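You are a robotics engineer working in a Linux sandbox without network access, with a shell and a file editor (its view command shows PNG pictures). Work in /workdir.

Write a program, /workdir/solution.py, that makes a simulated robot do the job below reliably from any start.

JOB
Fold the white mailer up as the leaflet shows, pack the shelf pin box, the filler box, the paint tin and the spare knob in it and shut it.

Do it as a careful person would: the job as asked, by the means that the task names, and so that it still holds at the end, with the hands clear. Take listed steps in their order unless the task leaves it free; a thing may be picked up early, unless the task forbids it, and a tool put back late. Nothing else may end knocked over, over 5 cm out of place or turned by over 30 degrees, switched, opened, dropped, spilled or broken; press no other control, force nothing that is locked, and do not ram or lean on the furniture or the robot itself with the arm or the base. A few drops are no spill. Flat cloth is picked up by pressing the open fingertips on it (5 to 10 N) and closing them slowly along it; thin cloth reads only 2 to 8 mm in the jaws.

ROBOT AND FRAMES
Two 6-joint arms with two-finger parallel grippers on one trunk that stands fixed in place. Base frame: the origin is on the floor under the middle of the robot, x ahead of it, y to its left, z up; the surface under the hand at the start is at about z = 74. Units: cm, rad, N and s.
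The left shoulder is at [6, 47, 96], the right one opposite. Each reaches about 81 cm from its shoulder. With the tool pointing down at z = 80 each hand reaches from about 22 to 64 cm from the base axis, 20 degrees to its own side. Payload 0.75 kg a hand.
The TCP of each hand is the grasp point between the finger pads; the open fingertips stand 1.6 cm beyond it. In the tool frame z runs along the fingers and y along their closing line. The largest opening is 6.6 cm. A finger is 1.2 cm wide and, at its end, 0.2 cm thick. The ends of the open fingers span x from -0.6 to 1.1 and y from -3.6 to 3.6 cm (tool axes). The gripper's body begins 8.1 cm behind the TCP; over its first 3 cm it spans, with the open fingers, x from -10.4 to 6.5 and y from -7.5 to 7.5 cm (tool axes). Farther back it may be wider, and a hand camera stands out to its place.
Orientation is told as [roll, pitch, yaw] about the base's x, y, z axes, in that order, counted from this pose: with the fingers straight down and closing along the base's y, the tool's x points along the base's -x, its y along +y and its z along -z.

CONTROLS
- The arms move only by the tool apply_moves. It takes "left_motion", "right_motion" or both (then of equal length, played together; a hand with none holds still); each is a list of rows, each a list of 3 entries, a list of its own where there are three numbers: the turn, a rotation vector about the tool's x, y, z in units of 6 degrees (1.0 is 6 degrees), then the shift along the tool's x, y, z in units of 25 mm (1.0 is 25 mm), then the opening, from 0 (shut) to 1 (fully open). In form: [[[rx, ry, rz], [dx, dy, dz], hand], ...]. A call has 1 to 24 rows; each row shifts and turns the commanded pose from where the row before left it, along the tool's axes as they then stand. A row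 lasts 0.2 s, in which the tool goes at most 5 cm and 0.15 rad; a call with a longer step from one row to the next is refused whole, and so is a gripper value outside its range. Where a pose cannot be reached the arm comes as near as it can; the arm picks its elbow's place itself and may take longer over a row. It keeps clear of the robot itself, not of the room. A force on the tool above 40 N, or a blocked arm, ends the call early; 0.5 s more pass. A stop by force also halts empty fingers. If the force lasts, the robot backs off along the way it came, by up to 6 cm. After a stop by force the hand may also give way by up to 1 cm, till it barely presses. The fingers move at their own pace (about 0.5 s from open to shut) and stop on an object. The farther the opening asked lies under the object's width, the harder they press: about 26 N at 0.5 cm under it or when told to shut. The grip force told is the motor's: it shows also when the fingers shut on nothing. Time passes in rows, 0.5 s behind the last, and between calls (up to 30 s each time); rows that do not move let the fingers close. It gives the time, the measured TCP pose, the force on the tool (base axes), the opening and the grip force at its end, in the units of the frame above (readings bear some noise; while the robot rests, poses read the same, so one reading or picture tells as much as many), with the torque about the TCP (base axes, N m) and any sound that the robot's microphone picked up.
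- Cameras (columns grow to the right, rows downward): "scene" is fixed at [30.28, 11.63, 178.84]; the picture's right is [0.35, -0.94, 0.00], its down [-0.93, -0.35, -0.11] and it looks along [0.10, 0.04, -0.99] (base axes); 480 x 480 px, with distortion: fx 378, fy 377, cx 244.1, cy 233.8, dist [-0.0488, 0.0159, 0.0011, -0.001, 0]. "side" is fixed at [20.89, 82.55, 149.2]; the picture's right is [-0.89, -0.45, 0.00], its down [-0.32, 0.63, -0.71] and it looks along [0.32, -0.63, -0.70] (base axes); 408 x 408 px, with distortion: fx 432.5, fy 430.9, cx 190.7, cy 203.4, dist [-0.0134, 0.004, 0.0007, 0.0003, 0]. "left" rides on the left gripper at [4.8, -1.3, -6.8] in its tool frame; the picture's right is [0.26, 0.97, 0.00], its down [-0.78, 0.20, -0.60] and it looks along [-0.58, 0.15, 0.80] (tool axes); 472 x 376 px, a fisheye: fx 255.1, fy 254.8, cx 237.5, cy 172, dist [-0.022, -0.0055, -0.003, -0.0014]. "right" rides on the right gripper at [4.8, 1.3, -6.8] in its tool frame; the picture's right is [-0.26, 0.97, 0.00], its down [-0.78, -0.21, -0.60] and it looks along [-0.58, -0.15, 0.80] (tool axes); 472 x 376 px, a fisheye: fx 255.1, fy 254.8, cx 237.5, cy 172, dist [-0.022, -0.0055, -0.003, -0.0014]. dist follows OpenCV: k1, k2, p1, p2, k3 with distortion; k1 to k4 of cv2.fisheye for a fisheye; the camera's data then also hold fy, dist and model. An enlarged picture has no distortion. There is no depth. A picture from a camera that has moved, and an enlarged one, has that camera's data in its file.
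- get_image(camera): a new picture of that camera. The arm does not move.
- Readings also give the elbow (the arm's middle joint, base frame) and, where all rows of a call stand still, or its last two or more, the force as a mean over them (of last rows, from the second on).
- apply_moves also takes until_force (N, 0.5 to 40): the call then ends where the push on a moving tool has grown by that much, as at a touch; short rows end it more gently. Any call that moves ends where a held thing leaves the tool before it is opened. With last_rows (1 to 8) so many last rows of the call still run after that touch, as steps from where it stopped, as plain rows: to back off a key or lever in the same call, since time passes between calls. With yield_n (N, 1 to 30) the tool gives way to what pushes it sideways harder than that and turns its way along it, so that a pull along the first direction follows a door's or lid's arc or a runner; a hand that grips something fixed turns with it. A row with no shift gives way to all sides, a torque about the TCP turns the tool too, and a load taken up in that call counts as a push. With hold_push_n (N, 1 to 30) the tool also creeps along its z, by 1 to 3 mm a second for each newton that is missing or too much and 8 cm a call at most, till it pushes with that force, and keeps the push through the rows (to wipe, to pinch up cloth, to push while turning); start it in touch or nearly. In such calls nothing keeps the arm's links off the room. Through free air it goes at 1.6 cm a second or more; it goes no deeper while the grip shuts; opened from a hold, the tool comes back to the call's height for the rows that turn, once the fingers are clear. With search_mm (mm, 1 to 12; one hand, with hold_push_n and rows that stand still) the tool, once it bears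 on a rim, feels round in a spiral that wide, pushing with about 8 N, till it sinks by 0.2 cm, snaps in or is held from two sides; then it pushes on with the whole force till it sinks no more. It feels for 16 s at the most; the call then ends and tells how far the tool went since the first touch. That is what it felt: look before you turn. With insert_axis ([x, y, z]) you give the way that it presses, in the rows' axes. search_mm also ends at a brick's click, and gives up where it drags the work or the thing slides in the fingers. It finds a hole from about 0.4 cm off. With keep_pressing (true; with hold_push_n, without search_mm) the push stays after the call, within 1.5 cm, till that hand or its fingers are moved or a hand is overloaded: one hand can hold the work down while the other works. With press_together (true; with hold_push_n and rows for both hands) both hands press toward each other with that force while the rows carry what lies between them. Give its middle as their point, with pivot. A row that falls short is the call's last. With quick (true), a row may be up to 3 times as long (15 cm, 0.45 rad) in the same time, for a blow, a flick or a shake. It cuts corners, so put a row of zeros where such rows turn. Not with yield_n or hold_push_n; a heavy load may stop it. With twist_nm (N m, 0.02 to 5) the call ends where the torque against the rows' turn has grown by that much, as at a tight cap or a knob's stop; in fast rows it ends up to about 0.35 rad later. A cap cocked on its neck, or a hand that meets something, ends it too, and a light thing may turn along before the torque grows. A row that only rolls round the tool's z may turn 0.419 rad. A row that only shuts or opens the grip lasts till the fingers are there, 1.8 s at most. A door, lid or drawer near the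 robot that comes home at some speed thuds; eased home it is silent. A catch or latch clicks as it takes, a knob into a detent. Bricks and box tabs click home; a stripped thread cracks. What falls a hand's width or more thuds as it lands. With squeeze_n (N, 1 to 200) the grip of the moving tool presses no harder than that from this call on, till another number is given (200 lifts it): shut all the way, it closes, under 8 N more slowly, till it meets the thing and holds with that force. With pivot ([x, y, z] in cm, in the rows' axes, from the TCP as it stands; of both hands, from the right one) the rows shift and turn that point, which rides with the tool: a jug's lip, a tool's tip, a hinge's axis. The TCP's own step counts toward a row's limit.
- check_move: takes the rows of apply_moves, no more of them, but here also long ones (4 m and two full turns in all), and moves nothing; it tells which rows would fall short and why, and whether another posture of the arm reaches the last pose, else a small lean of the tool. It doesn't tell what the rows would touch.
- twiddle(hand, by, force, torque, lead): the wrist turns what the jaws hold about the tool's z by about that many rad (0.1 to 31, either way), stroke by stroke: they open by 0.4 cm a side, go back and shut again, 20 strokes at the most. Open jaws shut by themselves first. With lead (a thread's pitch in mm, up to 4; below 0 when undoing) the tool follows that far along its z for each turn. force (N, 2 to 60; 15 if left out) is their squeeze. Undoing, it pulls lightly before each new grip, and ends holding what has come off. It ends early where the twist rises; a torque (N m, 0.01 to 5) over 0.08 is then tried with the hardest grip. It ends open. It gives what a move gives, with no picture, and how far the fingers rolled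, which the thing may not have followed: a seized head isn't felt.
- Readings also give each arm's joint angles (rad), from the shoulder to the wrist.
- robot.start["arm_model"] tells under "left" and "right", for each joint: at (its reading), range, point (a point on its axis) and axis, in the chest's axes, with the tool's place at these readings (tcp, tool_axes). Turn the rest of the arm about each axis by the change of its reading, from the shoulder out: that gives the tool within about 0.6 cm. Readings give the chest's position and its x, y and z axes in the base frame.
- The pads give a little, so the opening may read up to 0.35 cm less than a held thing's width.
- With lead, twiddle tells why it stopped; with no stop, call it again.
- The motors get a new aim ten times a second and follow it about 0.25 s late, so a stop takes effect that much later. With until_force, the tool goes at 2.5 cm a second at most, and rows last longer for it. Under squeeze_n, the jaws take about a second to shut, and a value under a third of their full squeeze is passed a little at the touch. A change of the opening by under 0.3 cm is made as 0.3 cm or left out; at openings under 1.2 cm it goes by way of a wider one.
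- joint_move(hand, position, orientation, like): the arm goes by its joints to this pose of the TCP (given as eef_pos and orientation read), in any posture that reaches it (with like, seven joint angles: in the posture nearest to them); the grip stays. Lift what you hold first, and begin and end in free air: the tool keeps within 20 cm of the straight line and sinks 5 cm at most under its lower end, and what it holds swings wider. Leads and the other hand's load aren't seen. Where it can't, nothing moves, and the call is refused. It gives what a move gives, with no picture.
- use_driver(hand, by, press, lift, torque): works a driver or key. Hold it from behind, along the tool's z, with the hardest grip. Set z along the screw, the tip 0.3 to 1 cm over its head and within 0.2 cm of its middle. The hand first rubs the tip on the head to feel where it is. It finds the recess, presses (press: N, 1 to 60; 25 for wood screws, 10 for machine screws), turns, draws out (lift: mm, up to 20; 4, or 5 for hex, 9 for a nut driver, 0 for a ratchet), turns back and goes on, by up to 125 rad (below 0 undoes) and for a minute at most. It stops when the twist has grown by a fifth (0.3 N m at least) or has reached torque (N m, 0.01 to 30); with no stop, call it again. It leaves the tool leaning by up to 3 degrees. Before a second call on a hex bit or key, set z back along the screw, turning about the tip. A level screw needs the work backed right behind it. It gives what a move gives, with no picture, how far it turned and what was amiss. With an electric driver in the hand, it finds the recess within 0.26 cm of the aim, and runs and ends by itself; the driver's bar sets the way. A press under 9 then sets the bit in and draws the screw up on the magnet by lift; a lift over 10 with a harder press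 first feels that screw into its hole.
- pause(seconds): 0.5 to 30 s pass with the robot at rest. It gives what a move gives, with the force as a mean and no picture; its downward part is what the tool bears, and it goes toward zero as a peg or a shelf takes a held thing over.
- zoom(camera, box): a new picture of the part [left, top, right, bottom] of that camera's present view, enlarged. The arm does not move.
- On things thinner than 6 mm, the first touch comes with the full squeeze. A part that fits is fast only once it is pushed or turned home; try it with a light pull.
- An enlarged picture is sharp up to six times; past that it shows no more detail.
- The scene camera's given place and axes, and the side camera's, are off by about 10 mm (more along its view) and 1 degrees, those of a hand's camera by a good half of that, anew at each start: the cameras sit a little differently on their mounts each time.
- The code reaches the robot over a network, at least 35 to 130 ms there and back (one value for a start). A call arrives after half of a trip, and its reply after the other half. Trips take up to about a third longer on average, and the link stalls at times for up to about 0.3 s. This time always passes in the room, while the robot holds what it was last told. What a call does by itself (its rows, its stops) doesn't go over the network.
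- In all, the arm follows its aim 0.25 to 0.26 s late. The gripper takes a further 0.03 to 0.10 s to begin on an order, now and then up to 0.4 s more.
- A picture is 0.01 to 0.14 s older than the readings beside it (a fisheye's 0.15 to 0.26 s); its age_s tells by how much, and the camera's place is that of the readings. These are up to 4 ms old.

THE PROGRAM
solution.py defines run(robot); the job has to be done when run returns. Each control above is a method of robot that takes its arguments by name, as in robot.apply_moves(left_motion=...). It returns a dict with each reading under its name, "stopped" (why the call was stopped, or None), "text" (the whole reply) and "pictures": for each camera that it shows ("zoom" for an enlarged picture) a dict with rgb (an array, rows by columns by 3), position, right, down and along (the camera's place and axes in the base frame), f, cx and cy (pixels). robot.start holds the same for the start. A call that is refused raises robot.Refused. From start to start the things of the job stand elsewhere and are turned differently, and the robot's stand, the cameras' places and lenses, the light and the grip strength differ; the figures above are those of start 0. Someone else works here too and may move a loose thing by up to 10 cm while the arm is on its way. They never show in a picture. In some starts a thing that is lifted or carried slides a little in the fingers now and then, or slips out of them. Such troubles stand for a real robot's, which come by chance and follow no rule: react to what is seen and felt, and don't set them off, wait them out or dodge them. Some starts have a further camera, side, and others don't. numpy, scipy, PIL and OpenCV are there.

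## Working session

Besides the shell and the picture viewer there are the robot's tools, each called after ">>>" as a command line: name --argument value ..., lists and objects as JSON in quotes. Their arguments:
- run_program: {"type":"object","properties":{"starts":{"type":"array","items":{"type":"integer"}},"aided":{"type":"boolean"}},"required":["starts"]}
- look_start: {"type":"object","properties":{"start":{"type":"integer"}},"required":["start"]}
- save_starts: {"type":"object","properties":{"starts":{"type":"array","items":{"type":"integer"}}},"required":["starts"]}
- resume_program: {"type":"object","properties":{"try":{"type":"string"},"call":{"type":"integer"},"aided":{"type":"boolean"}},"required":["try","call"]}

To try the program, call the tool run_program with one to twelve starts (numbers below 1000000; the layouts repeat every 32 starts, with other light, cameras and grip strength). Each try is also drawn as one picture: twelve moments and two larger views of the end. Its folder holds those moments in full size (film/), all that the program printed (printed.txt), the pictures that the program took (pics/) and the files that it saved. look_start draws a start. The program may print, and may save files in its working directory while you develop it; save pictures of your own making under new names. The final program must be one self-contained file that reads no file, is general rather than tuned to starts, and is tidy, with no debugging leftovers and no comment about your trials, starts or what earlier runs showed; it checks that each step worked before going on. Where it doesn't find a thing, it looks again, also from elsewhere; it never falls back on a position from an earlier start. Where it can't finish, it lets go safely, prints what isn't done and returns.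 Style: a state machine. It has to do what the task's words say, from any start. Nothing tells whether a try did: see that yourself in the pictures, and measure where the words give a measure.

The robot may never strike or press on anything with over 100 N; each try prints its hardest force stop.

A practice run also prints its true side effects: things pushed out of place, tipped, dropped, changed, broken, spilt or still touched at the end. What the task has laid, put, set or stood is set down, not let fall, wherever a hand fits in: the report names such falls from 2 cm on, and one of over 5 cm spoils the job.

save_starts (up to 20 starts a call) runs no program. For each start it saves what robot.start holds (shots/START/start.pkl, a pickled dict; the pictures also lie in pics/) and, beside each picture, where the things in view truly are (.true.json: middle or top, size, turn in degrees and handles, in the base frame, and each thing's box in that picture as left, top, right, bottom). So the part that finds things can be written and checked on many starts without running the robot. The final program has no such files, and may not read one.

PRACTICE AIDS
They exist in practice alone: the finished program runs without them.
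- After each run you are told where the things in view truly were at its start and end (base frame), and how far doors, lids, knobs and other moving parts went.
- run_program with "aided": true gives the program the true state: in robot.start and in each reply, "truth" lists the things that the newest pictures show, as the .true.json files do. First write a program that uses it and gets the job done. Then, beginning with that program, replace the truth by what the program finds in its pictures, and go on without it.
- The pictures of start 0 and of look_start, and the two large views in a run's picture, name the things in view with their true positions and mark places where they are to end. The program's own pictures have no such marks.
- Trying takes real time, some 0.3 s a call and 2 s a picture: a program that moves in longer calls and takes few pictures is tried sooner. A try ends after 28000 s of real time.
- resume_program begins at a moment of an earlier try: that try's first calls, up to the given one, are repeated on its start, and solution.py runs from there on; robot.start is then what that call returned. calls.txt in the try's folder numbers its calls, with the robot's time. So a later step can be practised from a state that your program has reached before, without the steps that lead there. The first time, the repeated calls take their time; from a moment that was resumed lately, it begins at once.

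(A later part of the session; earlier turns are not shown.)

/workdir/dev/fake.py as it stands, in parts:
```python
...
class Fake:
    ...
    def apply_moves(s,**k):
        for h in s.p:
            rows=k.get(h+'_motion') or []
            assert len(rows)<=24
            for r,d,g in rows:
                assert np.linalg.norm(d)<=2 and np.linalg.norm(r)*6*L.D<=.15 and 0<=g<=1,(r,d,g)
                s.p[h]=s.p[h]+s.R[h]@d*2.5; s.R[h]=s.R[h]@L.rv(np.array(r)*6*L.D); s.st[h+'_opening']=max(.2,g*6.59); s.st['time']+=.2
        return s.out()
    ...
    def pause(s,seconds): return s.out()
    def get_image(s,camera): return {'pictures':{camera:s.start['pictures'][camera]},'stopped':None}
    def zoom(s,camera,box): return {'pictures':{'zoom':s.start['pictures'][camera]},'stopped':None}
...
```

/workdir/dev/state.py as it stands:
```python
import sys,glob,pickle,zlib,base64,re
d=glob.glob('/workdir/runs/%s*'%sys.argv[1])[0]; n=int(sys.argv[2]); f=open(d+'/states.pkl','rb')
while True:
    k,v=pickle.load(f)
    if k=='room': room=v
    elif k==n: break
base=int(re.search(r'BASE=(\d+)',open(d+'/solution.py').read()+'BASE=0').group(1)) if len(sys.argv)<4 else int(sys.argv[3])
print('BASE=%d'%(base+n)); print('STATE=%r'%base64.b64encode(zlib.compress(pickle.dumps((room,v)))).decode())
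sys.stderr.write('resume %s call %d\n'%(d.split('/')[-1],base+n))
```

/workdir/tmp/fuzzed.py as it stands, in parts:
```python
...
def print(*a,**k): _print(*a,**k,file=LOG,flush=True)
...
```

```bash
cd /workdir && grep -h "taken@" runs/0[5-9]*/log.txt | awk '{printf "%.0f\n",$3}' | sort | uniq -c; grep "taken@.* gap [45]" runs/0[5-9]*/log.txt | cut -c1-100; grep -h "Trouble while packing" runs/0[6-9]*/log.txt runs/0[6-9]*/printed.txt | cut -c1-120 | sort | uniq -c | sort -rn; grep -l "between the fingers\|in the way to" runs/0[6-9]*/log.txt runs/0[6-9]*/printed.txt; sed -n 185,215p runs/095_start123/log.txt | cut -c1-200; cat dev/r.sh; ls dev
```

```text
      1 1
    104 2
    187 3
     96 4
      3 5
runs/064_start6/log.txt:  taken@575 gap 5.11 Fz 4 TRUE [45.8, 27.1, 74.1] -81 
runs/095_start123/log.txt:  taken@545 gap 5.10 Fz 1 TRUE [39.4, 21.9, 74.1] -92 
runs/095_start129/log.txt:  taken@539 gap 5.09 Fz 3 TRUE [47.9, 5.7, 74.1] -80 
      9 Trouble while packing the things: the mailer cannot be brought into reach
      8 Trouble while packing the things: the shelf pin box is not in sight
      8 Trouble while packing the things: the paint tin is not in sight
      4 Trouble while packing the things: the shelf pin box is not between the fingers
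      4 Trouble while packing the things: the mailer is not where it was expected
      4 Trouble while packing the things: the filler box is not between the fingers
      3 Trouble while packing the things: stopped in row 4 (right hand): the held thing left the tool; the commanded pose is now
      2 Trouble while packing the things: the left hand did not arrive
      2 Trouble while packing the things: stopped in row 4 (left hand): the held thing left the tool; the commanded pose is now 
      2 Trouble while packing the things: stopped in row 2 (left hand): the force on the tool passed its limit at 44 N (the read
      2 Trouble while packing the things: stopped in row 1 (left hand): the held thing left the tool; the commanded pose is now 
      1 Trouble while packing the things: the spare knob has slipped out
      1 Trouble while packing the things: the paint tin is not between the fingers
      1 Trouble while packing the things: stopped in row 7 (left hand): the held thing left the tool; the commanded pose is now 
      1 Trouble while packing the things: stopped in row 5 (right hand): the held thing left the tool; the commanded pose is now
      1 Trouble while packing the things: stopped in row 3 (left hand): the held thing left the tool; the commanded pose is now 
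      1 Trouble while packing the things: stopped in row 17 (right hand): the held thing left the tool; the commanded pose is no
      1 Trouble while packing the things: stopped in row 17 (left hand): the held thing left the tool; the commanded pose is now
      1 Trouble while packing the things: something is in the way to the shelf pin box
      1 Trouble while packing the things: a pose is out of reach
runs/064_start17/log.txt
runs/065_start27/log.txt
runs/065_start29/log.txt
runs/067_start53/log.txt
runs/090_start108/log.txt
runs/095_start123/log.txt
runs/095_start124/log.txt
runs/066_start37/printed.txt
runs/074_start71/printed.txt
runs/088_start100/printed.txt
runs/089_start106/printed.txt
runs/089_start107/printed.txt
runs/089_start109/printed.txt
STATE pack_things t=896 n=512 cpu=58 wall=1041
  items518l  | filler e0.05 [-0.8  0.1  0. ]
  taken@522 gap 2.32 Fz 2 TRUE [39.6, 21.5, 74.1] -91 
  look527l  0.68/107 est [39.1 21.5] -91  TRUE [39.6, 21.5, 74.1] -91 
  put@532 gap 3.13 Fz 2 TRUE [39.5, 21.8, 74.1] -92 
STATE pack_things t=929 n=533 cpu=60 wall=1072
  items539r  | pin e0.12 [-0.6  0.1 -0.2]
  taken@545 gap 5.10 Fz 1 TRUE [39.4, 21.9, 74.1] -92 
  put@551 gap 5.89 Fz -0 TRUE [39.4, 21.9, 74.1] -92 
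STATE pack_things t=958 n=552 cpu=60 wall=1098
  items558l  | pin e0.05 [-0.3 -0.   0. ]
Trouble while packing the things: something is in the way to the shelf pin box
   at take < pack < pack_things < step Trouble
  trouble@561 gap 5.94 Fz 16 TRUE [39.4, 21.9, 74.1] -92 
STATE pack_things t=974 n=561 cpu=61 wall=1111
  look568l  0.72/186 est [38.9 21.8] -92  TRUE [39.4, 21.9, 74.1] -92 
  items572r  | pin e0.18 [-0.2  0.6 -0.1]
STATE pack_things t=991 n=572 cpu=63 wall=1127
  items578l  | pin e0.06 [-0.3  0.1 -0. ]
  taken@582 gap 3.65 Fz 2 TRUE [39.4, 21.9, 74.1] -92 
  look588l  0.54/73 est [38.9 21.9] -91  TRUE [39.4, 21.9, 74.1] -92 
  put@593 gap 4.35 Fz 5 TRUE [39.4, 21.9, 74.1] -92 
STATE pack_things t=1027 n=594 cpu=65 wall=1163
STATE fold_wings t=1027 n=594 cpu=65 wall=1163
 stroke wing L {'wL': 33} w1 m0.13
  look600r  0.72/121 est [39. 22.] -91  TRUE [39.4, 21.9, 74.1] -92 
  held@608 gap 4.18 Fz 15 TRUE [39.5, 22.0, 74.1] -92 
  look610l  0.74/104 est [39.1 22. ] -91  TRUE [39.5, 22.0, 74.1] -92 
  pinched@613 gap 0.20 Fz 1 TRUE [39.5, 22.0, 74.1] -92 
  peak@616 gap 0.17 Fz -5 TRUE [39.4, 22.0, 74.2] -91 wL=62
  look622l  0.79/143 est [39.  22.3] -91  TRUE [39.3, 22.0, 74.1] -91 wL=33?
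# usage: r.sh EXP RUN n [lines] ; needs "BASE=" in that run's solution.py if it was itself resumed
cd /workdir; cat src/[1-8]*.py > tmp/core.py; python dev/state.py $2 $3 > tmp/st.py; cat tmp/core.py dev/hook.py tmp/st.py dev/$1.py > solution.py; python dev/fake.py 29 2>&1 | tail -8; tail -${4:-12} tmp/log.txt | cut -c1-200
all.sh
b.sh
cr.py
cs.py
dbg.py
e1.py
e2.py
e3.py
e4.py
e5.py
e6.py
e7.py
e8.py
e9.py
ed.py
expo.py
fake.py
fcal.py
final.py
fz.sh
hook.py
i1.py
i10.py
i10.sh
i2.py
i3.py
i4.py
i5.py
i6.py
i7.py
i8.py
i9.py
it.py
it2.py
it3.py
it4.py
j1.py
j2.py
j3.py
j4.py
j5.py
j6.py
k1.py
k2.py
l1.py
l2.py
lg.sh
lib0.py
lib1.py
mont.py
o66.py
off.py
p1.py
p2.py
p3.py
p4.py
p5.py
p6.py
pc.py
pk.py
pp.py
probe.py
prof.sh
r.sh
s1.py
s2.py
s3.py
s4.py
s5.py
s6.py
sh1.py
sh2.py
sh3.py
state.py
sum.py
sv.py
t1.py
t10.py
t11.py
t12.py
t13.py
t14.py
t15.py
t16.py
t17.py
t18.py
t19.py
t2.py
t20.py
t3.py
t4.py
t5.py
t6.py
t7.py
t8.py
t9.py
top.py
tr.py
v1.py
v2.py
v3.py
v4.py
vis0.py
vl.py
x1.py
```

```bash
cd /workdir && cat src/60_hands.py; cat src/45_room.py
```

```text
# ---------------------------------------------------------------- hands at work on the mailer

RIDGE_GAP = 4.2    # of the fingers that hold the mailer by a closed side
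PARKED = {'left': np.array([0, -.3, 1.9, 0, 1.3, 0]), 'right': np.array([.2, -.3, 1.9, 0, 1.3, 0])}


def pinch_stroke(angles, name, grip, path, gap, back=4., **details):
    """Comes in along the fingers, pinches a panel and takes it through a list of folds."""
    shapes = [{**angles, **step} for step in path]
    poses = [placed(shape)[INDEX[name]] @ grip for shape in shapes]
    closed = name in EARS and angles['inner ' + name[-1]] > 78
    touch = (name, *side_names(name[-1]), 'back ear ' + name[-1]) if closed else (name, PANELS[name].parent)
    return Stroke([poses[0] @ shift(z=-back), poses[0]] + poses, [gap, gap] + [2 * HALF] * len(poses),
                  [angles, angles] + shapes, touch, name=name, **details)


def bearing(name, point, shape, R):
    """The pose, turned as R, in which the shut fingers just bear on a panel's underside near a point of the flat blank."""
    move, panel = placed(shape)[INDEX[name]], PANELS[name]
    normal, shifts = -move[:3, 2], np.arange(0, 4, .07)
    near = np.stack(np.meshgrid(*[np.arange(-4, 4.1, .25)] * 2), -1).reshape(-1, 2) + point
    near = (apply(move, np.insert(near[within(panel.outline, near)], 2, 0, 1)) - apply(move, [(*point, 0)])) @ R
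    blocked = finger_distance(near - shifts[:, None, None] * (normal @ R), 0).min(-1) < .05
    tip = apply(move, [(*point, 0)])[0] + normal * shifts[blocked].max(initial=0)
    return pose(R, tip)


def push_stroke(name, point, shapes, turns, release, touch=(), **details):
    """The shut fingers bear on a panel through the shapes, and go back with it as far as the shape numbered release."""
    poses = [bearing(name, p, shape, R) for p, shape, R in zip(np.broadcast_to(point, (len(shapes), 2)), shapes, turns)]
    order = [*range(len(poses)), *range(len(poses) - 2, release - 1, -1)]
    first, last = (shift(*placed(shapes[k])[INDEX[name], :3, 2] * -.9) @ poses[k] for k in (0, release))
    return Stroke([first @ shift(z=-4), first, *(poses[k] for k in order), last @ shift(z=-5)], 0,
                  [shapes[k] for k in (0, 0, *order, release)], (name, *touch), name=name, peak=2 + len(poses), **details)


def leaning(lean, azimuth, roll):
    """A hand's turn, in degrees: its wrist leans toward the azimuth, and without a roll the depth camera is uppermost."""
    return spin(2, azimuth * DEG) @ spin(1, lean * DEG) @ spin(0, np.pi) @ spin(2, roll * DEG)


def turning(first, last, roll, sx, shares):
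    """Turns on the way from one (lean, azimuth) to another, mirrored for the side with sx = -1."""
    return [leaning(lean, 90 - sx * (90 - azimuth), sx * roll)
            for lean, azimuth in first + np.subtract(last, first) * shares[:, None]]


def ear_tops(angles, n):
    """The frame between the top corners of a side's ears, and how far apart these are."""
    moves = placed(angles)
    front, back = (apply(moves[INDEX[wall + ' ear ' + n]], [(SIGN[n] * 11.05, y, HALF)])[0] for wall, y in (('front', -10.86), ('back', 10.86)))
    _, y, z = back - front
    return pose(spin(0, np.arctan2(z, y)), (front + back) / 2), np.hypot(y, z)


def slanted(sx, sy, degrees):
    return sx * np.sin(degrees * DEG), sy * np.cos(degrees * DEG)


def both_ways(grip):
    return grip, grip @ FLIP


def through(names, corners, step=6.):
    """Folds in small steps along a list of angle tuples."""
    corners = np.array(corners, float).reshape(-1, len(names))
    rows = [corners[0]]
    for a, b in zip(corners, corners[1:]):
        rows += list(np.linspace(a, b, int(abs(b - a).max() / step) + 2)[1:])
    return [dict(zip(names, row)) for row in rows]


class Hands:
    """Looking, reaching, pinching and dragging."""

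    def __init__(self, robot):
        self.robot = robot
        self.arms = {side: Arm(robot, side) for side in SHOULDER}
        self.left, self.right = self.arms['left'], self.arms['right']
        self.left.partner, self.right.partner = self.right, self.left
        self.box = Tracker(self.arms)
        self.room = None
        self.holding = False
        self.rng = np.random.default_rng(0)
        self.setbacks = 0          # troubles since a step last went through
        self.fumbles = collections.Counter()    # pinches for dragging that failed, by panel
        self.sure = False          # the mailer has just been found unmoved, after a close look that did not show it
        self.under_way = []        # the sets of folds that the present stroke may leave
        self.skew = np.zeros(3)    # what the scene camera's places are off by

    def obstacles(self, arm):
        known = [apply(self.box.frame, card(self.box.angles)), self.room.points] if self.room else []
        return np.vstack([*known, arm.partner.outline()])

    def travel(self, arm, T, gap=None, wrist=None):
        """Takes the hand through free air to a pose in the base frame."""
        gap = arm.grip if gap is None else gap
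        if arm.adrift or (abs(wrap(arm.links() - arm.aim) + arm.bias) > np.repeat([.04, .06], 3)).any():
            arm.resync()
        way = route(arm.side, arm.aim + arm.offset, arm.aim_for(T, wrist) + arm.offset, max(gap, arm.gap), self.obstacles(arm),
                    4.5 if arm.gripping else 2, self.rng)
        if way is None:
            raise Trouble('no free way for the %s hand' % arm.side)
        for q in way:
            arm.cross(q - arm.offset, gap)
        miss = gap_between(forward(arm.side, arm.links()), forward(arm.side, arm.aim))
        if np.linalg.norm(miss[:3]) > 3 or np.linalg.norm(miss[3:]) > 6 * DEG:
            arm.resync()
            raise Trouble('the %s hand did not arrive' % arm.side)
        arm.learn_lag()

    def trace(self, arm, poses, gaps=None, **options):
        arm.trace(self.box.frame @ np.array(poses), gaps, **options)

    def look(self, arm, level=True):
        if not self.box.look(arm, level) and not self.sure:
            raise Unseen('the mailer is not where it was expected')

    def vantages(self, arm, target, nearest, farthest):
        """Free poses from which the hand's camera looks down on a point, and the effort of going to each."""
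        rng = self.rng
        turns = leaning(*rng.uniform([0, -180, -180], [65, 180, 180], (2000, 3)).T)
        sights = apply(arm.mount, SIGHT * rng.uniform(nearest, farthest, (len(turns), 1)))
        poses = pose(turns, target - np.einsum('nij,nj->ni', turns, sights))
        q = inverse(arm.side, poses)
        effort = np.linalg.norm((q - arm.aim) * [4, 4, 3, 1, 1.5, .7], axis=1)
        usable = np.flatnonzero((joint_room(q) > .05) & ((poses @ arm.mount)[:, 2, :3] @ SIGHT < -.55))
        usable = usable[np.argsort(effort[usable] + rng.uniform(0, 3, len(usable)))[:150]]
        usable = usable[free_distance(arm.side, q[usable], OPEN, self.obstacles(arm)) > 3 + 2 * arm.gripping][:50]
        return poses[usable], effort[usable]

    def viewpoints(self, arm):
        """Such poses for the mailer, the most telling first."""
        box, points = self.box, card(self.box.angles)
        weights = np.maximum([box.doubt.get(NAMES[i], 0) for i in CARD_OWNER], .5) ** 2
        poses, effort = self.vantages(arm, apply(box.frame, [np.average(points, 0, weights) / 2 + points.mean(0) / 2])[0], 21, 30)
        clear = clear_of_fingers(arm.sample, arm.mount)
        left = np.array([Sight(arm.sample, clear, *box.prior(arm, inv(box.frame) @ T)).promise() for T in poses]).reshape(-1, 25)
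        return poses[np.argsort(np.log(np.hypot(left[:, 9:], 1.2 * DEG)).sum(1) + .4 * np.log(left[:, 6:9]).sum(1) + .15 * effort)]

    def overview(self, arm, names=(), within=2.5):
        """Looks at the mailer from well chosen places until it is found and these creases' angles are known."""
        failed = []
        for _ in range(4):
            T = next((T for T in self.viewpoints(arm) if all(np.linalg.norm((T - F)[:3, 0]) > .6 for F in failed)), None)
            if T is not None:
                self.travel(arm, T, 0 if arm.gripping else OPEN, 1)
                if not self.box.look(arm):
                    failed.append(T)
                    self.box.disturb(2, 6)
                elif all(self.box.doubt[name] < within for name in names):
                    return
        if len(failed) == 4 or self.box.slide.any():
            raise Trouble('the mailer is not where it was expected')

    def check(self, arm, doubt, cm=.7, degrees=3, hidden=()):
        """After a stroke: measures the mailer's place, and which of the possible folds it has."""
        box, folds = self.box, next(iter(self.under_way), {})
        box.disturb(cm, degrees)
        box.expect({name: angle for name, angle in box.angles.items() if angle > 5 and box.doubt[name] < 3}, 3)
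        box.outcomes = self.under_way
        box.expect(folds, doubt)
        self.overview(arm, set(folds) - box.locked - set(hidden))
        self.under_way = []

    def undertake(self, *outcomes):
        """Notes the sets of folds that a stroke may leave: these, or the present ones."""
        self.under_way = [*outcomes, {name: self.box.angles[name] for name in outcomes[0]}]

    def park(self, arm):
        self.travel(arm, forward(arm.side, PARKED[arm.side]), OPEN, 1)

    def make_room(self, arm):
        if abs(arm.partner.aim - PARKED[arm.partner.side]).max() > .2:
            self.park(arm.partner)

    def survey(self, near, radius, yaws):
        """Finds the mailer and maps the table, first with the scene camera and then with the left hand's."""
        box, picture = self.box, self.robot.get_image(camera='scene')['pictures']['scene']
        view = TopView(picture, shift(*self.skew) @ camera_pose(picture))
        spot, score = view.find(view.only(view.white), faces(box.angles), near, radius, yaws)
        if score < .3:
            raise Trouble('the mailer is not in sight')
        self.room = Room(view, spot, box.angles)
        box.disturb(3, 4, spot)
        self.park(self.right)
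        self.overview(self.left)
        self.skew[:2] += box.spot[:2] - spot[:2]
        self.room = Room(TopView(picture, shift(*self.skew) @ camera_pose(picture)), box.spot, box.angles)

    # choosing where the mailer has to lie for a stroke

    def hold_margins(self, holds, frames):
        poses = frames[..., None, :, :] @ holds
        margins = reach_margin('right', poses[..., None, :, :], 1)
        return poses, np.minimum(margins, (poses[..., 0, 3] - self.room.front - 4) / 10)

    def margin(self, arm, stroke, frames):
        poses = frames[..., None, :, :] @ stroke.poses[stroke.keys]
        margin = reach_margin(arm.side, poses, stroke.wrist)
        if hasattr(stroke, 'rests'):
            margin = np.minimum(margin, (apply(frames, stroke.rests)[..., 0].min(-1) - self.room.front - 1) / 10)
        if stroke.holds is not None:
            margin = np.minimum(margin, self.hold_margins(stroke.holds, frames)[1].max(-1))
        return margin

    def keeps_from(self, arm, stroke, frame, points):
        q = inverse(arm.side, frame @ stroke.poses[stroke.keys], stroke.wrist)
        local = apply(inv(forward(arm.side, q)), points)
        return min(body_distance(arm.side, local).min(), finger_distance(local, OPEN).min(),
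                   arm_distance(arm.side, q, points).min())

    def best_hold(self, stroke, frame, spare):
        """The right hand's best pose for holding the mailer during a stroke of the left; None if there is none."""
        poses, margins = self.hold_margins(stroke.holds, frame)
        firm = ~CARRIED[INDEX['outer ' + 'LR'[int(stroke.holds[0, 0, 3] > 0)]], CARD_OWNER]
        swept = np.vstack([card(stroke.shapes[k])[firm] for k in stroke.keys[::2]])
        things = np.vstack([self.room.points, apply(frame, swept[swept[:, 2] > 1])])
        for i in np.argsort(-np.minimum(margins, .2 if stroke.holds[0, 2, 3] > 3 else .3), kind='stable'):
            near, outline = apply(inv(poses[i]), things), arm_outline('right', inverse('right', poses[i]), OPEN)
            if (margins[i] > spare / 20 and body_distance('right', near).min() > .5 + spare / 2
                    and (stroke.holds[i, 2, 3] > 3 or finger_distance(near, OPEN).min() > .8 + spare / 2)
                    and self.keeps_from(self.left, stroke, frame, outline) > 2 + spare):
                return stroke.holds[i]
        return None

    def is_free(self, arm, stroke, frame, spare=0.):
        q = inverse(arm.side, frame @ stroke.poses[stroke.keys], stroke.wrist)
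        return (self.keeps_from(arm, stroke, frame, self.room.points) > 1.5 + spare
                and all(arm_distance(arm.side, q[i], apply(frame, card(stroke.shapes[k]))) > 1 + spare
                        for i, k in enumerate(stroke.keys))
                and (stroke.holds is None or self.best_hold(stroke, frame, spare) is not None))

    def possible(self, strokes, frame, least, spare=0.):
        """The strokes that the left arm can make with the mailer in this frame, the best first."""
        arm = self.left
        margins = [self.margin(arm, stroke, frame) for stroke in strokes]
        order = np.argsort([self.rng.uniform(0, .15 * self.setbacks) - min(m, .4) - .15 * (stroke.wrist == arm.wrist)
                            for m, stroke in zip(margins, strokes)])
        return (strokes[i] for i in order if margins[i] > least and self.is_free(arm, strokes[i], frame, spare))

    def fitting(self, strokes):
        strokes = [stroke for stroke in strokes if stroke.clearance('left') > .1]
        if not strokes:
            raise Trouble('the hand does not fit in')
        return strokes + [stroke.other_wrist() for stroke in strokes]

    def worth(self, strokes, worth, least=.1):
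        """Lowers each spot's worth to how well the left arm could make one of the strokes there; under the least it is 0."""
        worth = worth.copy()
        if strokes[0].holds is not None:
            good = worth > least
            worth[good] = np.minimum(worth[good], self.hold_margins(strokes[0].holds, SPOT_FRAMES[good])[1].max(-1))
        good = worth > least
        frames, best = SPOT_FRAMES[good], np.full(good.sum(), -1.)
        for stroke in strokes:
            hopeful = np.flatnonzero(best < worth[good])
            for T in stroke.poses[[len(stroke.poses) * 2 // 3, 0]]:
                hopeful = hopeful[reach_margin('left', frames[hopeful, None] @ T, stroke.wrist) > np.maximum(best[hopeful], least)]
            best[hopeful] = np.maximum(best[hopeful], self.margin(self.left, stroke, frames[hopeful]))
        worth[good] = np.minimum(worth[good], best)
        return worth * (worth > least)

    def suitable(self, strokes):
        """Each free spot's worth for one of the strokes; where few suit, tighter ones count too."""
        margins = self.room.margin(self.box.angles, SPOT_FRAMES)
        for room, least in ((0, .1), (0, .05), (-1.1, .05), (-2.1, .05), (-3.1, .03))[min(2 * self.setbacks, 4):]:
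< truncated lines 270-293 >
...      options += [('front', (sx * x, y), slanted(sx, -1, slant), max(angles['front'], 50)) for sx in (-1, 1) for x, y, slant in ways]
        for wall, sy in (('front', -1), ('back', 1)):
            for n, sx in SIGN.items():
                ear = wall + ' ear ' + n
                if angles['front'] < 60 and max(angles[ear], angles[wall]) > RAISED:
                    options += [(ear, (sx * 11.3, sy * 8.5), slanted(sx, sy, slant), max(angles[ear], 52 * (angles[wall] < 30)))
                                for slant in (90, 60, 40)]
        options += [('front ear ' + n, (sx * x, -8.9), slanted(-sx, -1, slant), 90)
                    for n, sx in SIGN.items() if angles['inner ' + n] > 78 for x, slant in ((12, 15), (12.35, 28), (13.1, 40))]
        strokes = [pinch_stroke(angles, name, grip, [{name: angle}], 5.8 if angle > angles[name] + 10 else 4)
                   for name, tip, toward, angle in options for grip in both_ways(on_panel(name, tip, toward))]
        for stroke in strokes:
            stroke.ease = stroke.clearance('left')
        strokes = [way for stroke in strokes if stroke.ease > .8 - .5 * (angles['tuck'] > 40) for way in (stroke, stroke.other_wrist())]
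        strokes = list(self.possible(strokes, self.box.frame, least))
        return ([stroke for stroke in strokes if 'wing' not in stroke.name and stroke.ease > .8] or strokes)[:5]

    def bring(self, strokes, worth, penalty=0):
        """Drags the mailer to a spot of high worth and low penalty for the strokes, or as near to one as a single grip allows."""
        arm, start = self.left, spot_cell(self.box.spot)
        stands = self.room.margin(self.box.angles, SPOT_FRAMES)
        price = 1 + 2 * np.clip(1.5 - stands, 0, 9) ** 2
        penalty = penalty + np.where(worth > 0, 60 * (.35 - worth), np.inf) + 2 * price
        tightest = min(stands[start] - 1, stands[np.isfinite(penalty)].min(initial=0) - .5)
        plans = []
        for handle in self.handles(self.box.angles):
            usable = (self.margin(arm, handle, SPOT_FRAMES) > .03) & (stands > tightest)
            held = inverse(arm.side, SPOT_FRAMES @ handle.poses[1], handle.wrist)
            plans.append((handle, *spread_from(start, np.where(usable, price, np.inf), held)))
        if not plans:
            raise Trouble('the mailer offers no grip')
        totals = np.array([total + penalty + 40 * self.fumbles[handle.name] for handle, total, _ in plans])
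        for spare, k in itertools.product((.7, 0, -.4), np.argsort(totals, axis=None)[:300]):
            i, *cell = np.unravel_index(k, totals.shape)
            if np.isfinite(totals.flat[k]) and any(self.possible(strokes, SPOT_FRAMES[tuple(cell)], min(.1, worth[tuple(cell)] - .01), spare)):
                return self.drag(plans[i][0], plans[i][2], tuple(cell), start)
        goals = SPOTS[np.isfinite(penalty)]
        if not len(goals):
            raise Trouble('no place is found for the mailer')
        far = abs(wrap(SPOTS[0, 0, :, 2, None] - goals[:, 2])).min(1)
        price = price + self.rng.uniform(0, 20 * self.setbacks, price.shape)
        price[start] = np.inf
        totals = np.array([total + 200 * far + 2 * price for _, total, _ in plans])
        if np.isinf(totals.min()):
            raise Trouble('the mailer cannot be brought into reach')
        i, *cell = np.unravel_index(totals.argmin(), totals.shape)
        self.drag(plans[i][0], plans[i][2], tuple(cell), start)

    def drag(self, handle, back, cell, start):
        arm, spots = self.left, []
        while cell != start:
            spots.insert(0, SPOTS[cell])
            i, j, k = np.subtract(cell, back[cell])
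            cell = (i, j, k % SPOTS.shape[2])
        self.fumbles[handle.name] += 1
        self.pinch(arm, handle)
        self.fumbles[handle.name] = 0
        spots = np.array([self.box.spot] + (spots or [SPOTS[start]]))
        spots[:, 2] = np.unwrap(spots[:, 2])
        for _ in range(2):
            spots[1:-1] = (spots[:-2] + 2 * spots[1:-1] + spots[2:]) / 4
        held = inv(self.box.frame) @ arm.aimed_pose()
        way = shift(z=self.box.x[3] + .1) @ on_table(spots) @ held
        if {'outer L', 'outer R'} <= self.box.locked:    # its contents would creep about if it slid flat on the table
            way = [way[0], shift(z=.8) @ way[0], *shift(z=1.5) @ way, *(shift(z=z) @ way[-1] for z in (1, .5, 0))]
        try:
            arm.trace(way[1:], speed=2.2)
        finally:
            now = arm.pose() @ inv(held)
            self.box.disturb(1, 3, [now[0, 3], now[1, 3], np.arctan2(now[1, 0], now[0, 0])])
        self.let_go(arm, handle.gaps[0])
        self.box.expect({handle.name: max(self.box.angles[handle.name], sprung_back(handle.shapes[-1][handle.name]))}, 4)
        self.look(arm)

    # holding and pinching

    def hold(self, stroke):
        """The right hand's open fingers press the mailer down by a flap, or with their sides by two ears or a closed side."""
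        arm, holds = self.right, (self.best_hold(stroke, self.box.frame, spare) for spare in (.7, 0, -.7))
        T = next((T for T in holds if T is not None), None)
        if T is None:
            raise Trouble('the right hand finds no hold')
        n, high = 'LR'[int(T[0, 3] > 0)], T[2, 3] > 3
        self.lift_hold()
        views = self.box.frame @ ([pose(leaning(lean, 90 - 90 * SIGN[n] + aside, 0), (SIGN[n] * x, -1, 10))
                                   for x in (14, 17) for lean in (45, 54) for aside in (0, -20, 20)] if high else [shift(z=3.5) @ T])
        ease = np.minimum(reach_margin('right', views[:, None], 1), free_distance('right', inverse('right', views), OPEN, self.obstacles(arm)) / 20)
        self.travel(arm, views[np.minimum(ease, .1).argmax()], OPEN, 1)
        self.box.look(arm)
        if high:
            closed = 'outer ' + n in self.box.locked
            if not closed:
                T = ear_tops(self.box.angles, n)[0] @ pose(T[:3, :3]) @ shift(*-FLANK)
            arm.jaws(RIDGE_GAP if closed else OPEN, rows=1)
            self.travel(arm, self.box.frame @ shift(z=2.2) @ T, wrist=1)
        self.holding = True
        self.trace(arm, [shift(z=1) @ T])
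        self.trace(arm, [T], push=19 if high else 15, speed=.35)
        arm.level()
        if high:
            self.box.disturb(.4, 2)
            self.box.expect({name: self.box.angles[name] for name in ('front', 'back', 'outer ' + n, 'front ear ' + n, 'back ear ' + n)}, 7)
        self.note('held', arm=arm)

    def draw_walls(self, n, goal):
        """The right hand's fingers, lying on side n's ears, close and sink so that the walls come to these angles."""
        arm, box = self.right, self.box
        steps = through(list(goal), [[box.angles[wall] for wall in goal], list(goal.values())], 2.5)
        frames, widths = map(np.array, zip(*[ear_tops({**box.angles, **step}, n) for step in steps]))
        self.trace(arm, frames @ inv(frames[0]) @ inv(box.frame) @ arm.aimed_pose(), arm.grip + widths - widths[0])
        arm.level()
        box.disturb(.3, 1.5)
        box.expect(goal, 6)

    def lift_hold(self):
        arm = self.right
        if self.holding:
            arm.push, self.holding = 0., False
            arm.line(shift(z=2.2 if self.box.locked else 5) @ arm.aimed_pose())
            self.box.disturb(.5, 2)
            self.box.expect({wall: min(self.box.angles[wall], 83) for wall in ('front', 'back')}, 6)

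    def release(self):
        if self.holding:
            self.lift_hold()
            self.park(self.right)

    def reach(self, arm, stroke):
        """Goes to where a stroke begins and takes a close look there."""
        if self.holding and (stroke.holds is None or self.keeps_from(arm, stroke, self.box.frame, self.right.outline()) < 1.5):
            self.release()
        if not self.holding:
            self.make_room(arm)
        self.travel(arm, self.box.frame @ stroke.poses[0], stroke.gaps[0], stroke.wrist)
        if stroke.holds is not None and not self.holding:
            self.hold(stroke)
        self.box.disturb(.3, 1)
        self.look(arm)
        if stroke.rest:
            self.undertake(stroke.rest)

    def pinch(self, arm, stroke):
        self.reach(arm, stroke)
        self.trace(arm, stroke.poses[:2], speed=1.3)
        arm.jaws(0, 26, 6)
        self.box.disturb(.5, 3)
        if not .08 < arm.gap < 1.3:
            raise Trouble('the card is not between the fingers')
        arm.gripping = True

    def let_go(self, arm, gap, back=4.):
        arm.relax()
        arm.jaws(gap)
        arm.line(arm.aimed_pose() @ shift(z=-back))

    def back_off(self, arm):
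        """Lets go of whatever the hand has or holds down, and draws it up."""
        pressing = self.holding and arm is self.right
        arm.relax()
        arm.aim = arm.links()
        steps = [lambda: arm.jaws(min(OPEN, arm.gap + 2.5)), arm.resync, lambda: arm.line(shift(z=2) @ arm.aimed_pose() @ shift(z=-5))]
        for step in [self.lift_hold] if pressing else steps:
            try:
                step()
            except (Trouble, self.robot.Refused) as trouble:
                print('While backing off:', trouble)


# ---------------------------------------------------------------- the table from above

CELL = .5
GRID = np.stack(np.meshgrid(np.arange(10, 95, CELL), np.arange(-50, 90, CELL), [TABLE], indexing='ij'), -1)[:, :, 0]
TRAY = np.array([(-8.5, -10, 1), (8.5, -10, 1), (8.5, 10, 1), (-8.5, 10, 1)])
TRAY_FLOOR = .4
STAND_FRONT = 17.5    # nothing on the table may come nearer to the robot's stand


def cells(points):
    return (points[..., :2] - GRID[0, 0, :2]) / CELL


def opened(mask, size):
    return cv2.morphologyEx(mask.astype(np.uint8), cv2.MORPH_OPEN, disc(size)) > 0


def grown(mask, size):
    return cv2.dilate(mask.astype(np.uint8), disc(size)) > 0


def depth_in(mask):
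    return cv2.distanceTransform(mask.astype(np.uint8), cv2.DIST_L2, 3) * CELL


def under_tray(spot, points=GRID):
    return (abs(apply(inv(on_table(spot)), points)) < 1.05 * TRAY.max(0)).all(-1)


class TopView:
    """A picture laid on the table's plane and sorted into wood, white card and blue tray."""

    def __init__(self, picture, camera):
        self.eye = camera[:3, 3]
        self.pixels = pixels = project(picture, camera, GRID)
        self.seen = ((pixels > 0) & (pixels < np.array(picture['rgb'].shape[1::-1]) - 1)).all(-1)
        self.rgb = sample(cv2.GaussianBlur(picture['rgb'].astype(np.float32), (0, 0), .7), pixels) + 4
        warmth, bright = np.log(self.rgb[..., 0] / self.rgb[..., 2]), self.rgb.mean(-1)
        middle = self.seen & (abs(GRID[..., 0] - 50) < 15) & (abs(GRID[..., 1] - 15) < 50)
        middle |= not middle.any()
        lit = middle & (bright > .6 * np.percentile(bright[middle], 80))
        pale, warm = np.percentile(warmth[lit], [5, 75])
        level = np.median(bright[lit & (warmth >= (pale + warm) / 2)])
        self.wood, self.top = (self.seen & (warmth > pale + k * (warm - pale)) & (bright > .3 * level) for k in (.5, .7))
        self.blue = self.seen & (warmth < pale - .25)
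        self.white = self.seen & ~self.wood & ~self.blue & (bright > .68 * level)

    def cover(self, polygons):
        """The cells that polygons in the base frame hide in this view."""
        mask = np.zeros(GRID.shape[:2], np.uint8)
        for points in polygons:
            points = self.eye + (points - self.eye) * (self.eye[2] - TABLE) / np.maximum(self.eye[2] - points[:, 2:], 3)
            cv2.fillPoly(mask, [(cells(points)[:, ::-1] * 8).round().astype(np.int32)], 1, shift=3)
        return mask > 0

    def only(self, colour):
        """Evidence for a thing of this colour: 1 where it shows, -1 where another does."""
        return (2. * colour - self.wood - self.white - self.blue).astype(np.float32)

    def find(self, evidence, polygons, near, radius, yaws):
        """The spot within the radius where a thing's silhouette fits best, and how well it fits (up to 1)."""
        allowed = np.linalg.norm(GRID[..., :2] - near[:2], axis=-1) < radius
        i, j = cells(np.asarray(near, float)).round().astype(int)
        fits = []
        for yaw in yaws:
            inside = self.cover([apply(on_table([*GRID[i, j, :2], yaw]), polygon) for polygon in polygons])
            border = grown(inside, 11) & ~inside
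            kernel = (inside / inside.sum() - border / border.sum()).astype(np.float32) / 2
            score = cv2.filter2D(evidence, -1, kernel, anchor=(int(j), int(i)), borderType=cv2.BORDER_CONSTANT) * allowed
            at = np.unravel_index(score.argmax(), score.shape)
            fits.append((score[at], *GRID[at][:2], yaw))
        return np.array(max(fits)[1:]), max(fits)[0]


class Room:
    """Where the table begins and what else stands on it."""

    def __init__(self, view, spot, angles):
        mailer = grown(view.cover([apply(on_table(spot), face) for face in faces(angles)]), 9)
        known = view.seen & ~mailer & (abs(GRID[..., 1] - 20) < 45)
        wooden = (view.top & known).sum(1) / (known.sum(1) + 1)
        self.front = GRID[np.correlate(wooden[:70], np.repeat([-1, 1], 8)).argmax() + 8, 0, 0]
        tray, score = view.find(view.only(view.blue), [TRAY], (42, -14), 30, np.arange(0, 180, 5) * DEG)
        if score < .25:
            raise Trouble('the tray is not in sight')
        tall = opened(view.white & ~mailer & ~grown(under_tray(tray), 5) & (GRID[..., 0] > self.front + 3), 3)
        self.taken = opened(cv2.morphologyEx(tall.astype(np.uint8), cv2.MORPH_CLOSE, disc(9)), 9)
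        rim = np.unique((GRID[self.taken & grown(~self.taken, 3)] / 3).round(), axis=0) * [3, 3, 0]
        self.tall = np.vstack([rim + (TABLE + z) * EZ for z in range(0, 30, 4)])
        self.place_tray(tray)

    def place_tray(self, spot):
        self.tray, low = spot, under_tray(spot)
        self.free, self.free_above = (depth_in(~taken) - depth_in(taken) for taken in (low | self.taken, self.taken))
        self.points = np.vstack([self.tall, GRID[::4, ::4][low[::4, ::4]] + 2.6 * EZ])

    def margin(self, angles, frames):
        """How well the mailer, so folded, stands on the table and clear of other things in each of the frames."""
        points = card(angles)
        stands = apply(frames, np.vstack([np.insert(PANELS['floor'].outline, 2, 0, 1), points.mean(0) * 1.5]))
        margins = [stands[..., 0].min(-1) - self.front - .5]
        for part, free in ((points[points[:, 2] < 2.2], self.free), (points, self.free_above)):
            rim = cv2.convexHull(part[:, :2].astype(np.float32))[:, 0].astype(float)
            outline = np.vstack([rim, along_lines([np.vstack([rim, rim[:1]])], 5)[0][:, :2]])
            outline = apply(frames, part[np.linalg.norm(outline[:, None] - part[:, :2], axis=-1).argmin(1)])
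            at = np.clip(cells(outline).round().astype(int), 0, np.array(free.shape) - 1)
            margins += [free[at[..., 0], at[..., 1]].min(-1) - 1.5, outline[..., 0].min(-1) - STAND_FRONT]
        return np.min(margins, 0)
```

```bash
cd /workdir && cat > solution.py <<'EOF'
import numpy as np
def run(robot):
    def show(tag):
        r=robot.pause(seconds=.5); print(tag); print(r['text'][:900])
        side=min(('left','right'),key=lambda s:r[s+'_eef_pos'][2])
        g=robot.get_image(camera=side)
        for t in g.get('truth',[]):
            if 'pin' in t['name'] or 'tray' in t['name']: print({k:v for k,v in t.items() if k!='box'})
        for c in ('scene','side'):
            try:
                P=robot.get_image(camera=c)['pictures'][c]
                d=np.array(r[side+'_eef_pos'])-P['position']; u=P['cx']+P['f']*(d@P['right'])/(d@P['along']); v=P['cy']+P['f']*(d@P['down'])/(d@P['along'])
                robot.zoom(camera=c,box=[int(u-40),int(v-40),int(u+40),int(v+40)])
            except Exception as e: print(e)
        return side
    side=show('at')
    r=robot.apply_moves(**{side+'_motion':[[[0,0,0],[0,0,0],0]]*7},squeeze_n=10); print(r['text'])
    show('shut')
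EOF
grep -n "between the\|in the way" runs/089_start10[679]/printed.txt runs/088_start100/printed.txt runs/090_start108/log.txt; grep -B3 -A8 "between the fingers" runs/090_start108/log.txt | cut -c1-160
```

```text
runs/089_start106/printed.txt:1:Trouble while packing the things: the filler box is not between the fingers
runs/089_start107/printed.txt:3:Trouble while packing the things: the filler box is not between the fingers
runs/089_start109/printed.txt:3:Trouble while packing the things: the filler box is not between the fingers
runs/088_start100/printed.txt:1:Trouble while packing the things: the filler box is not between the fingers
runs/090_start108/log.txt:195:Trouble while packing the things: the shelf pin box is not between the fingers
  put@552 gap 3.22 Fz 3 TRUE [36.0, 11.5, 74.1] 70 
STATE pack_things t=946 n=553 cpu=57 wall=1039
  items557r  | pin e0.06 [-0.4 -0.2 -0.1]
Trouble while packing the things: the shelf pin box is not between the fingers
   at take < pack < pack_things < step Trouble
  trouble@561 gap 6.61 Fz 2 TRUE [36.0, 11.5, 74.1] 70 
STATE pack_things t=962 n=561 cpu=58 wall=1051
  look568l  0.74/139 est [35.7 11.5] 70  TRUE [36.0, 11.5, 74.1] 70 
  items572r  | pin e0.16 [-0.7  0.1 -0. ]
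STATE pack_things t=982 n=572 cpu=59 wall=1067
  items575r  | pin e0.05 [-0.8 -0.2 -0.1]
  taken@579 gap 3.50 Fz 5 TRUE [36.0, 11.5, 74.1] 70 
```

>>> resume_program --try "095_start124" --call 495 --aided true

```text
start 124: the program ran to its end; ended at 869 s after 13 calls; force stops 0; side effects: sp pins is still touched; picture: runs/096_start124/film.png
truly, at the start (base frame, cm): white mailer middle [38.7, 35.4, 74.1], turned -70.0 degrees; shelf pin box middle [42.0, 3.0, 75.4], turned -50.0 degrees; white mailer inside top [39.1, 35.5, 74.3], turned -70.0 degrees; filler box middle [45.9, -3.7, 75.3], turned 33.0 degrees; paint tin middle [34.2, -2.6, 75.5], turned -54.0 degrees; spare knob middle [38.3, -8.9, 75.5], turned -54.0 degrees; white mailer front wall middle [30.9, 32.6, 74.1], turned to 0.0 degrees (shut 90.0, open 0.0); white mailer left front ear middle [27.4, 42.9, 74.1], turned to -0.0 degrees (shut 90.0, open 0.0); white mailer right front ear middle [34.7, 22.4, 74.1], turned to -0.0 degrees (shut 90.0, open 0.0); white mailer left outer wall middle [34.8, 46.5, 74.1], turned to -0.0 degrees (shut 90.0, open 0.0); white mailer right outer wall middle [42.7, 24.3, 74.1], turned to -0.0 degrees (shut 90.0, open 0.0); white mailer back wall middle [46.5, 38.2, 74.1], turned to -0.0 degrees (shut 90.0, open 0.0); white mailer left wall top middle [33.7, 49.5, 74.1], turned to 0.0 degrees (shut 90.0, open 0.0); white mailer left back ear middle [42.7, 48.4, 74.1], turned to 0.0 degrees (shut 90.0, open 0.0); white mailer right wall top middle [43.7, 21.3, 74.1], turned to 0.0 degrees (shut 90.0, open 0.0); white mailer left inner wall middle [32.6, 52.5, 74.1], turned to 0.0 degrees (shut 90.0, open 0.0)
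truly, at the end (base frame, cm): white mailer middle [39.1, 21.5, 74.1], turned -87.0 degrees; shelf pin box middle [43.2, 2.7, 77.0], turned -179.0 degrees; white mailer inside top [39.5, 21.5, 74.3], turned -87.0 degrees; filler box middle [39.0, 25.8, 75.2], turned -178.0 degrees; paint tin middle [41.3, 22.2, 75.4], turned 39.0 degrees; spare knob middle [38.2, 21.3, 75.4], turned -15.0 degrees; shallow blue tray middle [40.3, -3.8, 74.7], turned -54.0 degrees; white mailer right outer wall middle [39.6, 12.6, 77.1], turned to 89.5 degrees (shut 90.0, open 0.0); white mailer right back ear middle [42.6, 13.2, 76.9], turned to 89.5 degrees (shut 90.0, open 0.0); white mailer right inner wall middle [39.6, 13.4, 77.1], turned to 85.6 degrees (shut 90.0, open 0.0); white mailer right wall top middle [39.6, 13.0, 79.9], turned to 93.7 degrees (shut 90.0, open 0.0); white mailer right front ear middle [36.5, 12.8, 76.9], turned to 89.5 degrees (shut 90.0, open 0.0); white mailer right lid wing middle [45.1, 12.0, 85.3], turned to 1.2 degrees (shut 90.0, open 0.0); white mailer back wall middle [44.5, 21.8, 77.1], turned to 90.2 degrees (shut 90.0, open 0.0); white mailer front wall middle [33.7, 21.2, 77.0], turned to 89.3 degrees (shut 90.0, open 0.0); white mailer lid middle [44.6, 21.8, 85.2], turned to -1.3 degrees (shut 90.0, open 0.0)
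truly, parts that move: white mailer front wall turns from 90 (shut) to 0 (open) degrees: 0 at the start, 0 to 142 on the way, 89.3 at the end; white mailer left front ear turns from 90 (shut) to 0 (open) degrees: -0 at the start, -15 to 154.7 on the way, 89.5 at the end; white mailer right front ear turns from 90 (shut) to 0 (open) degrees: -0 at the start, -15 to 155.3 on the way, 89.5 at the end; white mailer left outer wall turns from 90 (shut) to 0 (open) degrees: -0 at the start, -0.5 to 90.4 on the way, 89.6 at the end; white mailer right outer wall turns from 90 (shut) to 0 (open) degrees: -0 at the start, -0.6 to 90.5 on the way, 89.5 at the end; white mailer back wall turns from 90 (shut) to 0 (open) degrees: -0 at the start, -0.2 to 138.5 on the way, 90.2 at the end; white mailer left wall top turns from 90 (shut) to 0 (open) degrees: 0 at the start, -0.1 to 99.2 on the way, 80.9 at the end; white mailer left back ear turns from 90 (shut) to 0 (open) degrees: 0 at the start, -5 to 150.9 on the way, 89.5 at the end
ce: [0.7, 3.2, 2.8]
right_mean force: [1.27, 2.27, 2.63]
right_torque: [0.04, 0.01, 0.09]
right_opening: 6.59
right_grasp_force: 0.1
right_joint angles: [0.981, 0.867, 0.0, 1.297, -0.302, 0.489, 0.468]
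right_elbow: [20.9, -24.8, 110.9]
chest position: [0.02, -0.01, 95.98]
chest axes: [[1.0, 0.0, 0.0], [0.0, 1.0, 0.0], [0.0, 0.0, 1.0]]
{'name': 'shelf pin box', 'centre': [41.6, 4.4, 77.0], 'size': [5.2, 3.6, 2.0], 'yaw': -24.0, 'tilt': 90, 'foot_top_z': [74.4, 79.6]}
{'name': 'shallow blue tray', 'centre': [40.3, -3.8, 74.7], 'size': [17.0, 20.0, 1.4], 'yaw': -54.0, 'tilt': 0, 'foot_top_z': [74.0, 75.4]}
time: 867.5
left_eef_pos: [37.56, 47.2, 105.98]
left_orientation: [0.0, -0.245, -0.009]
left_wrist_force: [1.5, -1.3, -4.2]
left_mean force: [0.77, -0.79, -4.06]
left_torque: [0.07, -0.09, -0.08]
left_opening: 6.56
left_grasp_force: 0.1
left_joint angles: [-0.009, -0.304, 0.0, 1.909, 0.003, 1.292, -0.019]
left_elbow: [2.72, 47.0, 126.39]
right_eef_pos: [42.37, 2.21, 76.68]
right_orientation: [-0.026, -0.524, 0.747]
right_wrist_force: [0.7, 1.8, 1.4]
right_mean force: [0.14, 0.3, 2.28]
right_torque: [0.03, -0.03, 0.09]
right_opening: 1.92
right_grasp_force: 9.1
right_joint angles: [0.979, 0.867, 0.0, 1.302, -0.305, 0.487, 0.475]
right_elbow: [20.9, -24.8, 110.9]
right joints allow a turn about the tool's z of: [2.618, -3.491]
chest position: [0.02, -0.01, 95.98]
chest axes: [[1.0, 0.0, 0.0], [0.0, 1.0, 0.0], [0.0, 0.0, 1.0]]
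shut
time: 868.6
left_eef_pos: [37.56, 47.2, 105.98]
left_orientation: [0.0, -0.246, -0.009]
left_wrist_force: [1.9, -1.3, -4.2]
left_mean force: [0.43, -0.83, -3.8]
left_torque: [0.09, -0.11, -0.05]
left_opening: 6.56
left_grasp_force: 0.2
left_joint angles: [-0.009, -0.304, 0.0, 1.909, 0.003, 1.292, -0.019]
left_elbow: [2.72, 47.0, 126.39]
right_eef_pos: [42.37, 2.21, 76.68]
right_orientation: [-0.026, -0.524, 0.747]
right_wrist_force: [-0.3, 0.1, 1.8]
right_mean force: [0.51, 0.27, 2.22]
right_torque: [-0.03, -0.02, 0.05]
right_opening: 1.92
right_grasp_force: 8.9
right_joint angles: [0.979, 0.867, 0.0, 1.302, -0.305, 0.487, 0.475]
right_elbow: [20.9, -24.8, 110.9]
chest position: [0.02, -0.01, 95.98]
chest axes: [[1.0, 0.0, 0.0], [0.0, 1.0, 0.0], [0.0, 0.0, 1.0]]
{'name': 'shelf pin box', 'centre': [43.2, 2.7, 77.0], 'size': [5.2, 3.6, 2.0], 'yaw': -179.0, 'tilt': 90, 'foot_top_z': [74.4, 79.6]}
{'name': 'shallow blue tray', 'centre': [40.3, -3.8, 74.7], 'size': [17.0, 20.0, 1.4], 'yaw': -54.0, 'tilt': 0, 'foot_top_z': [74.0, 75.4]}
```

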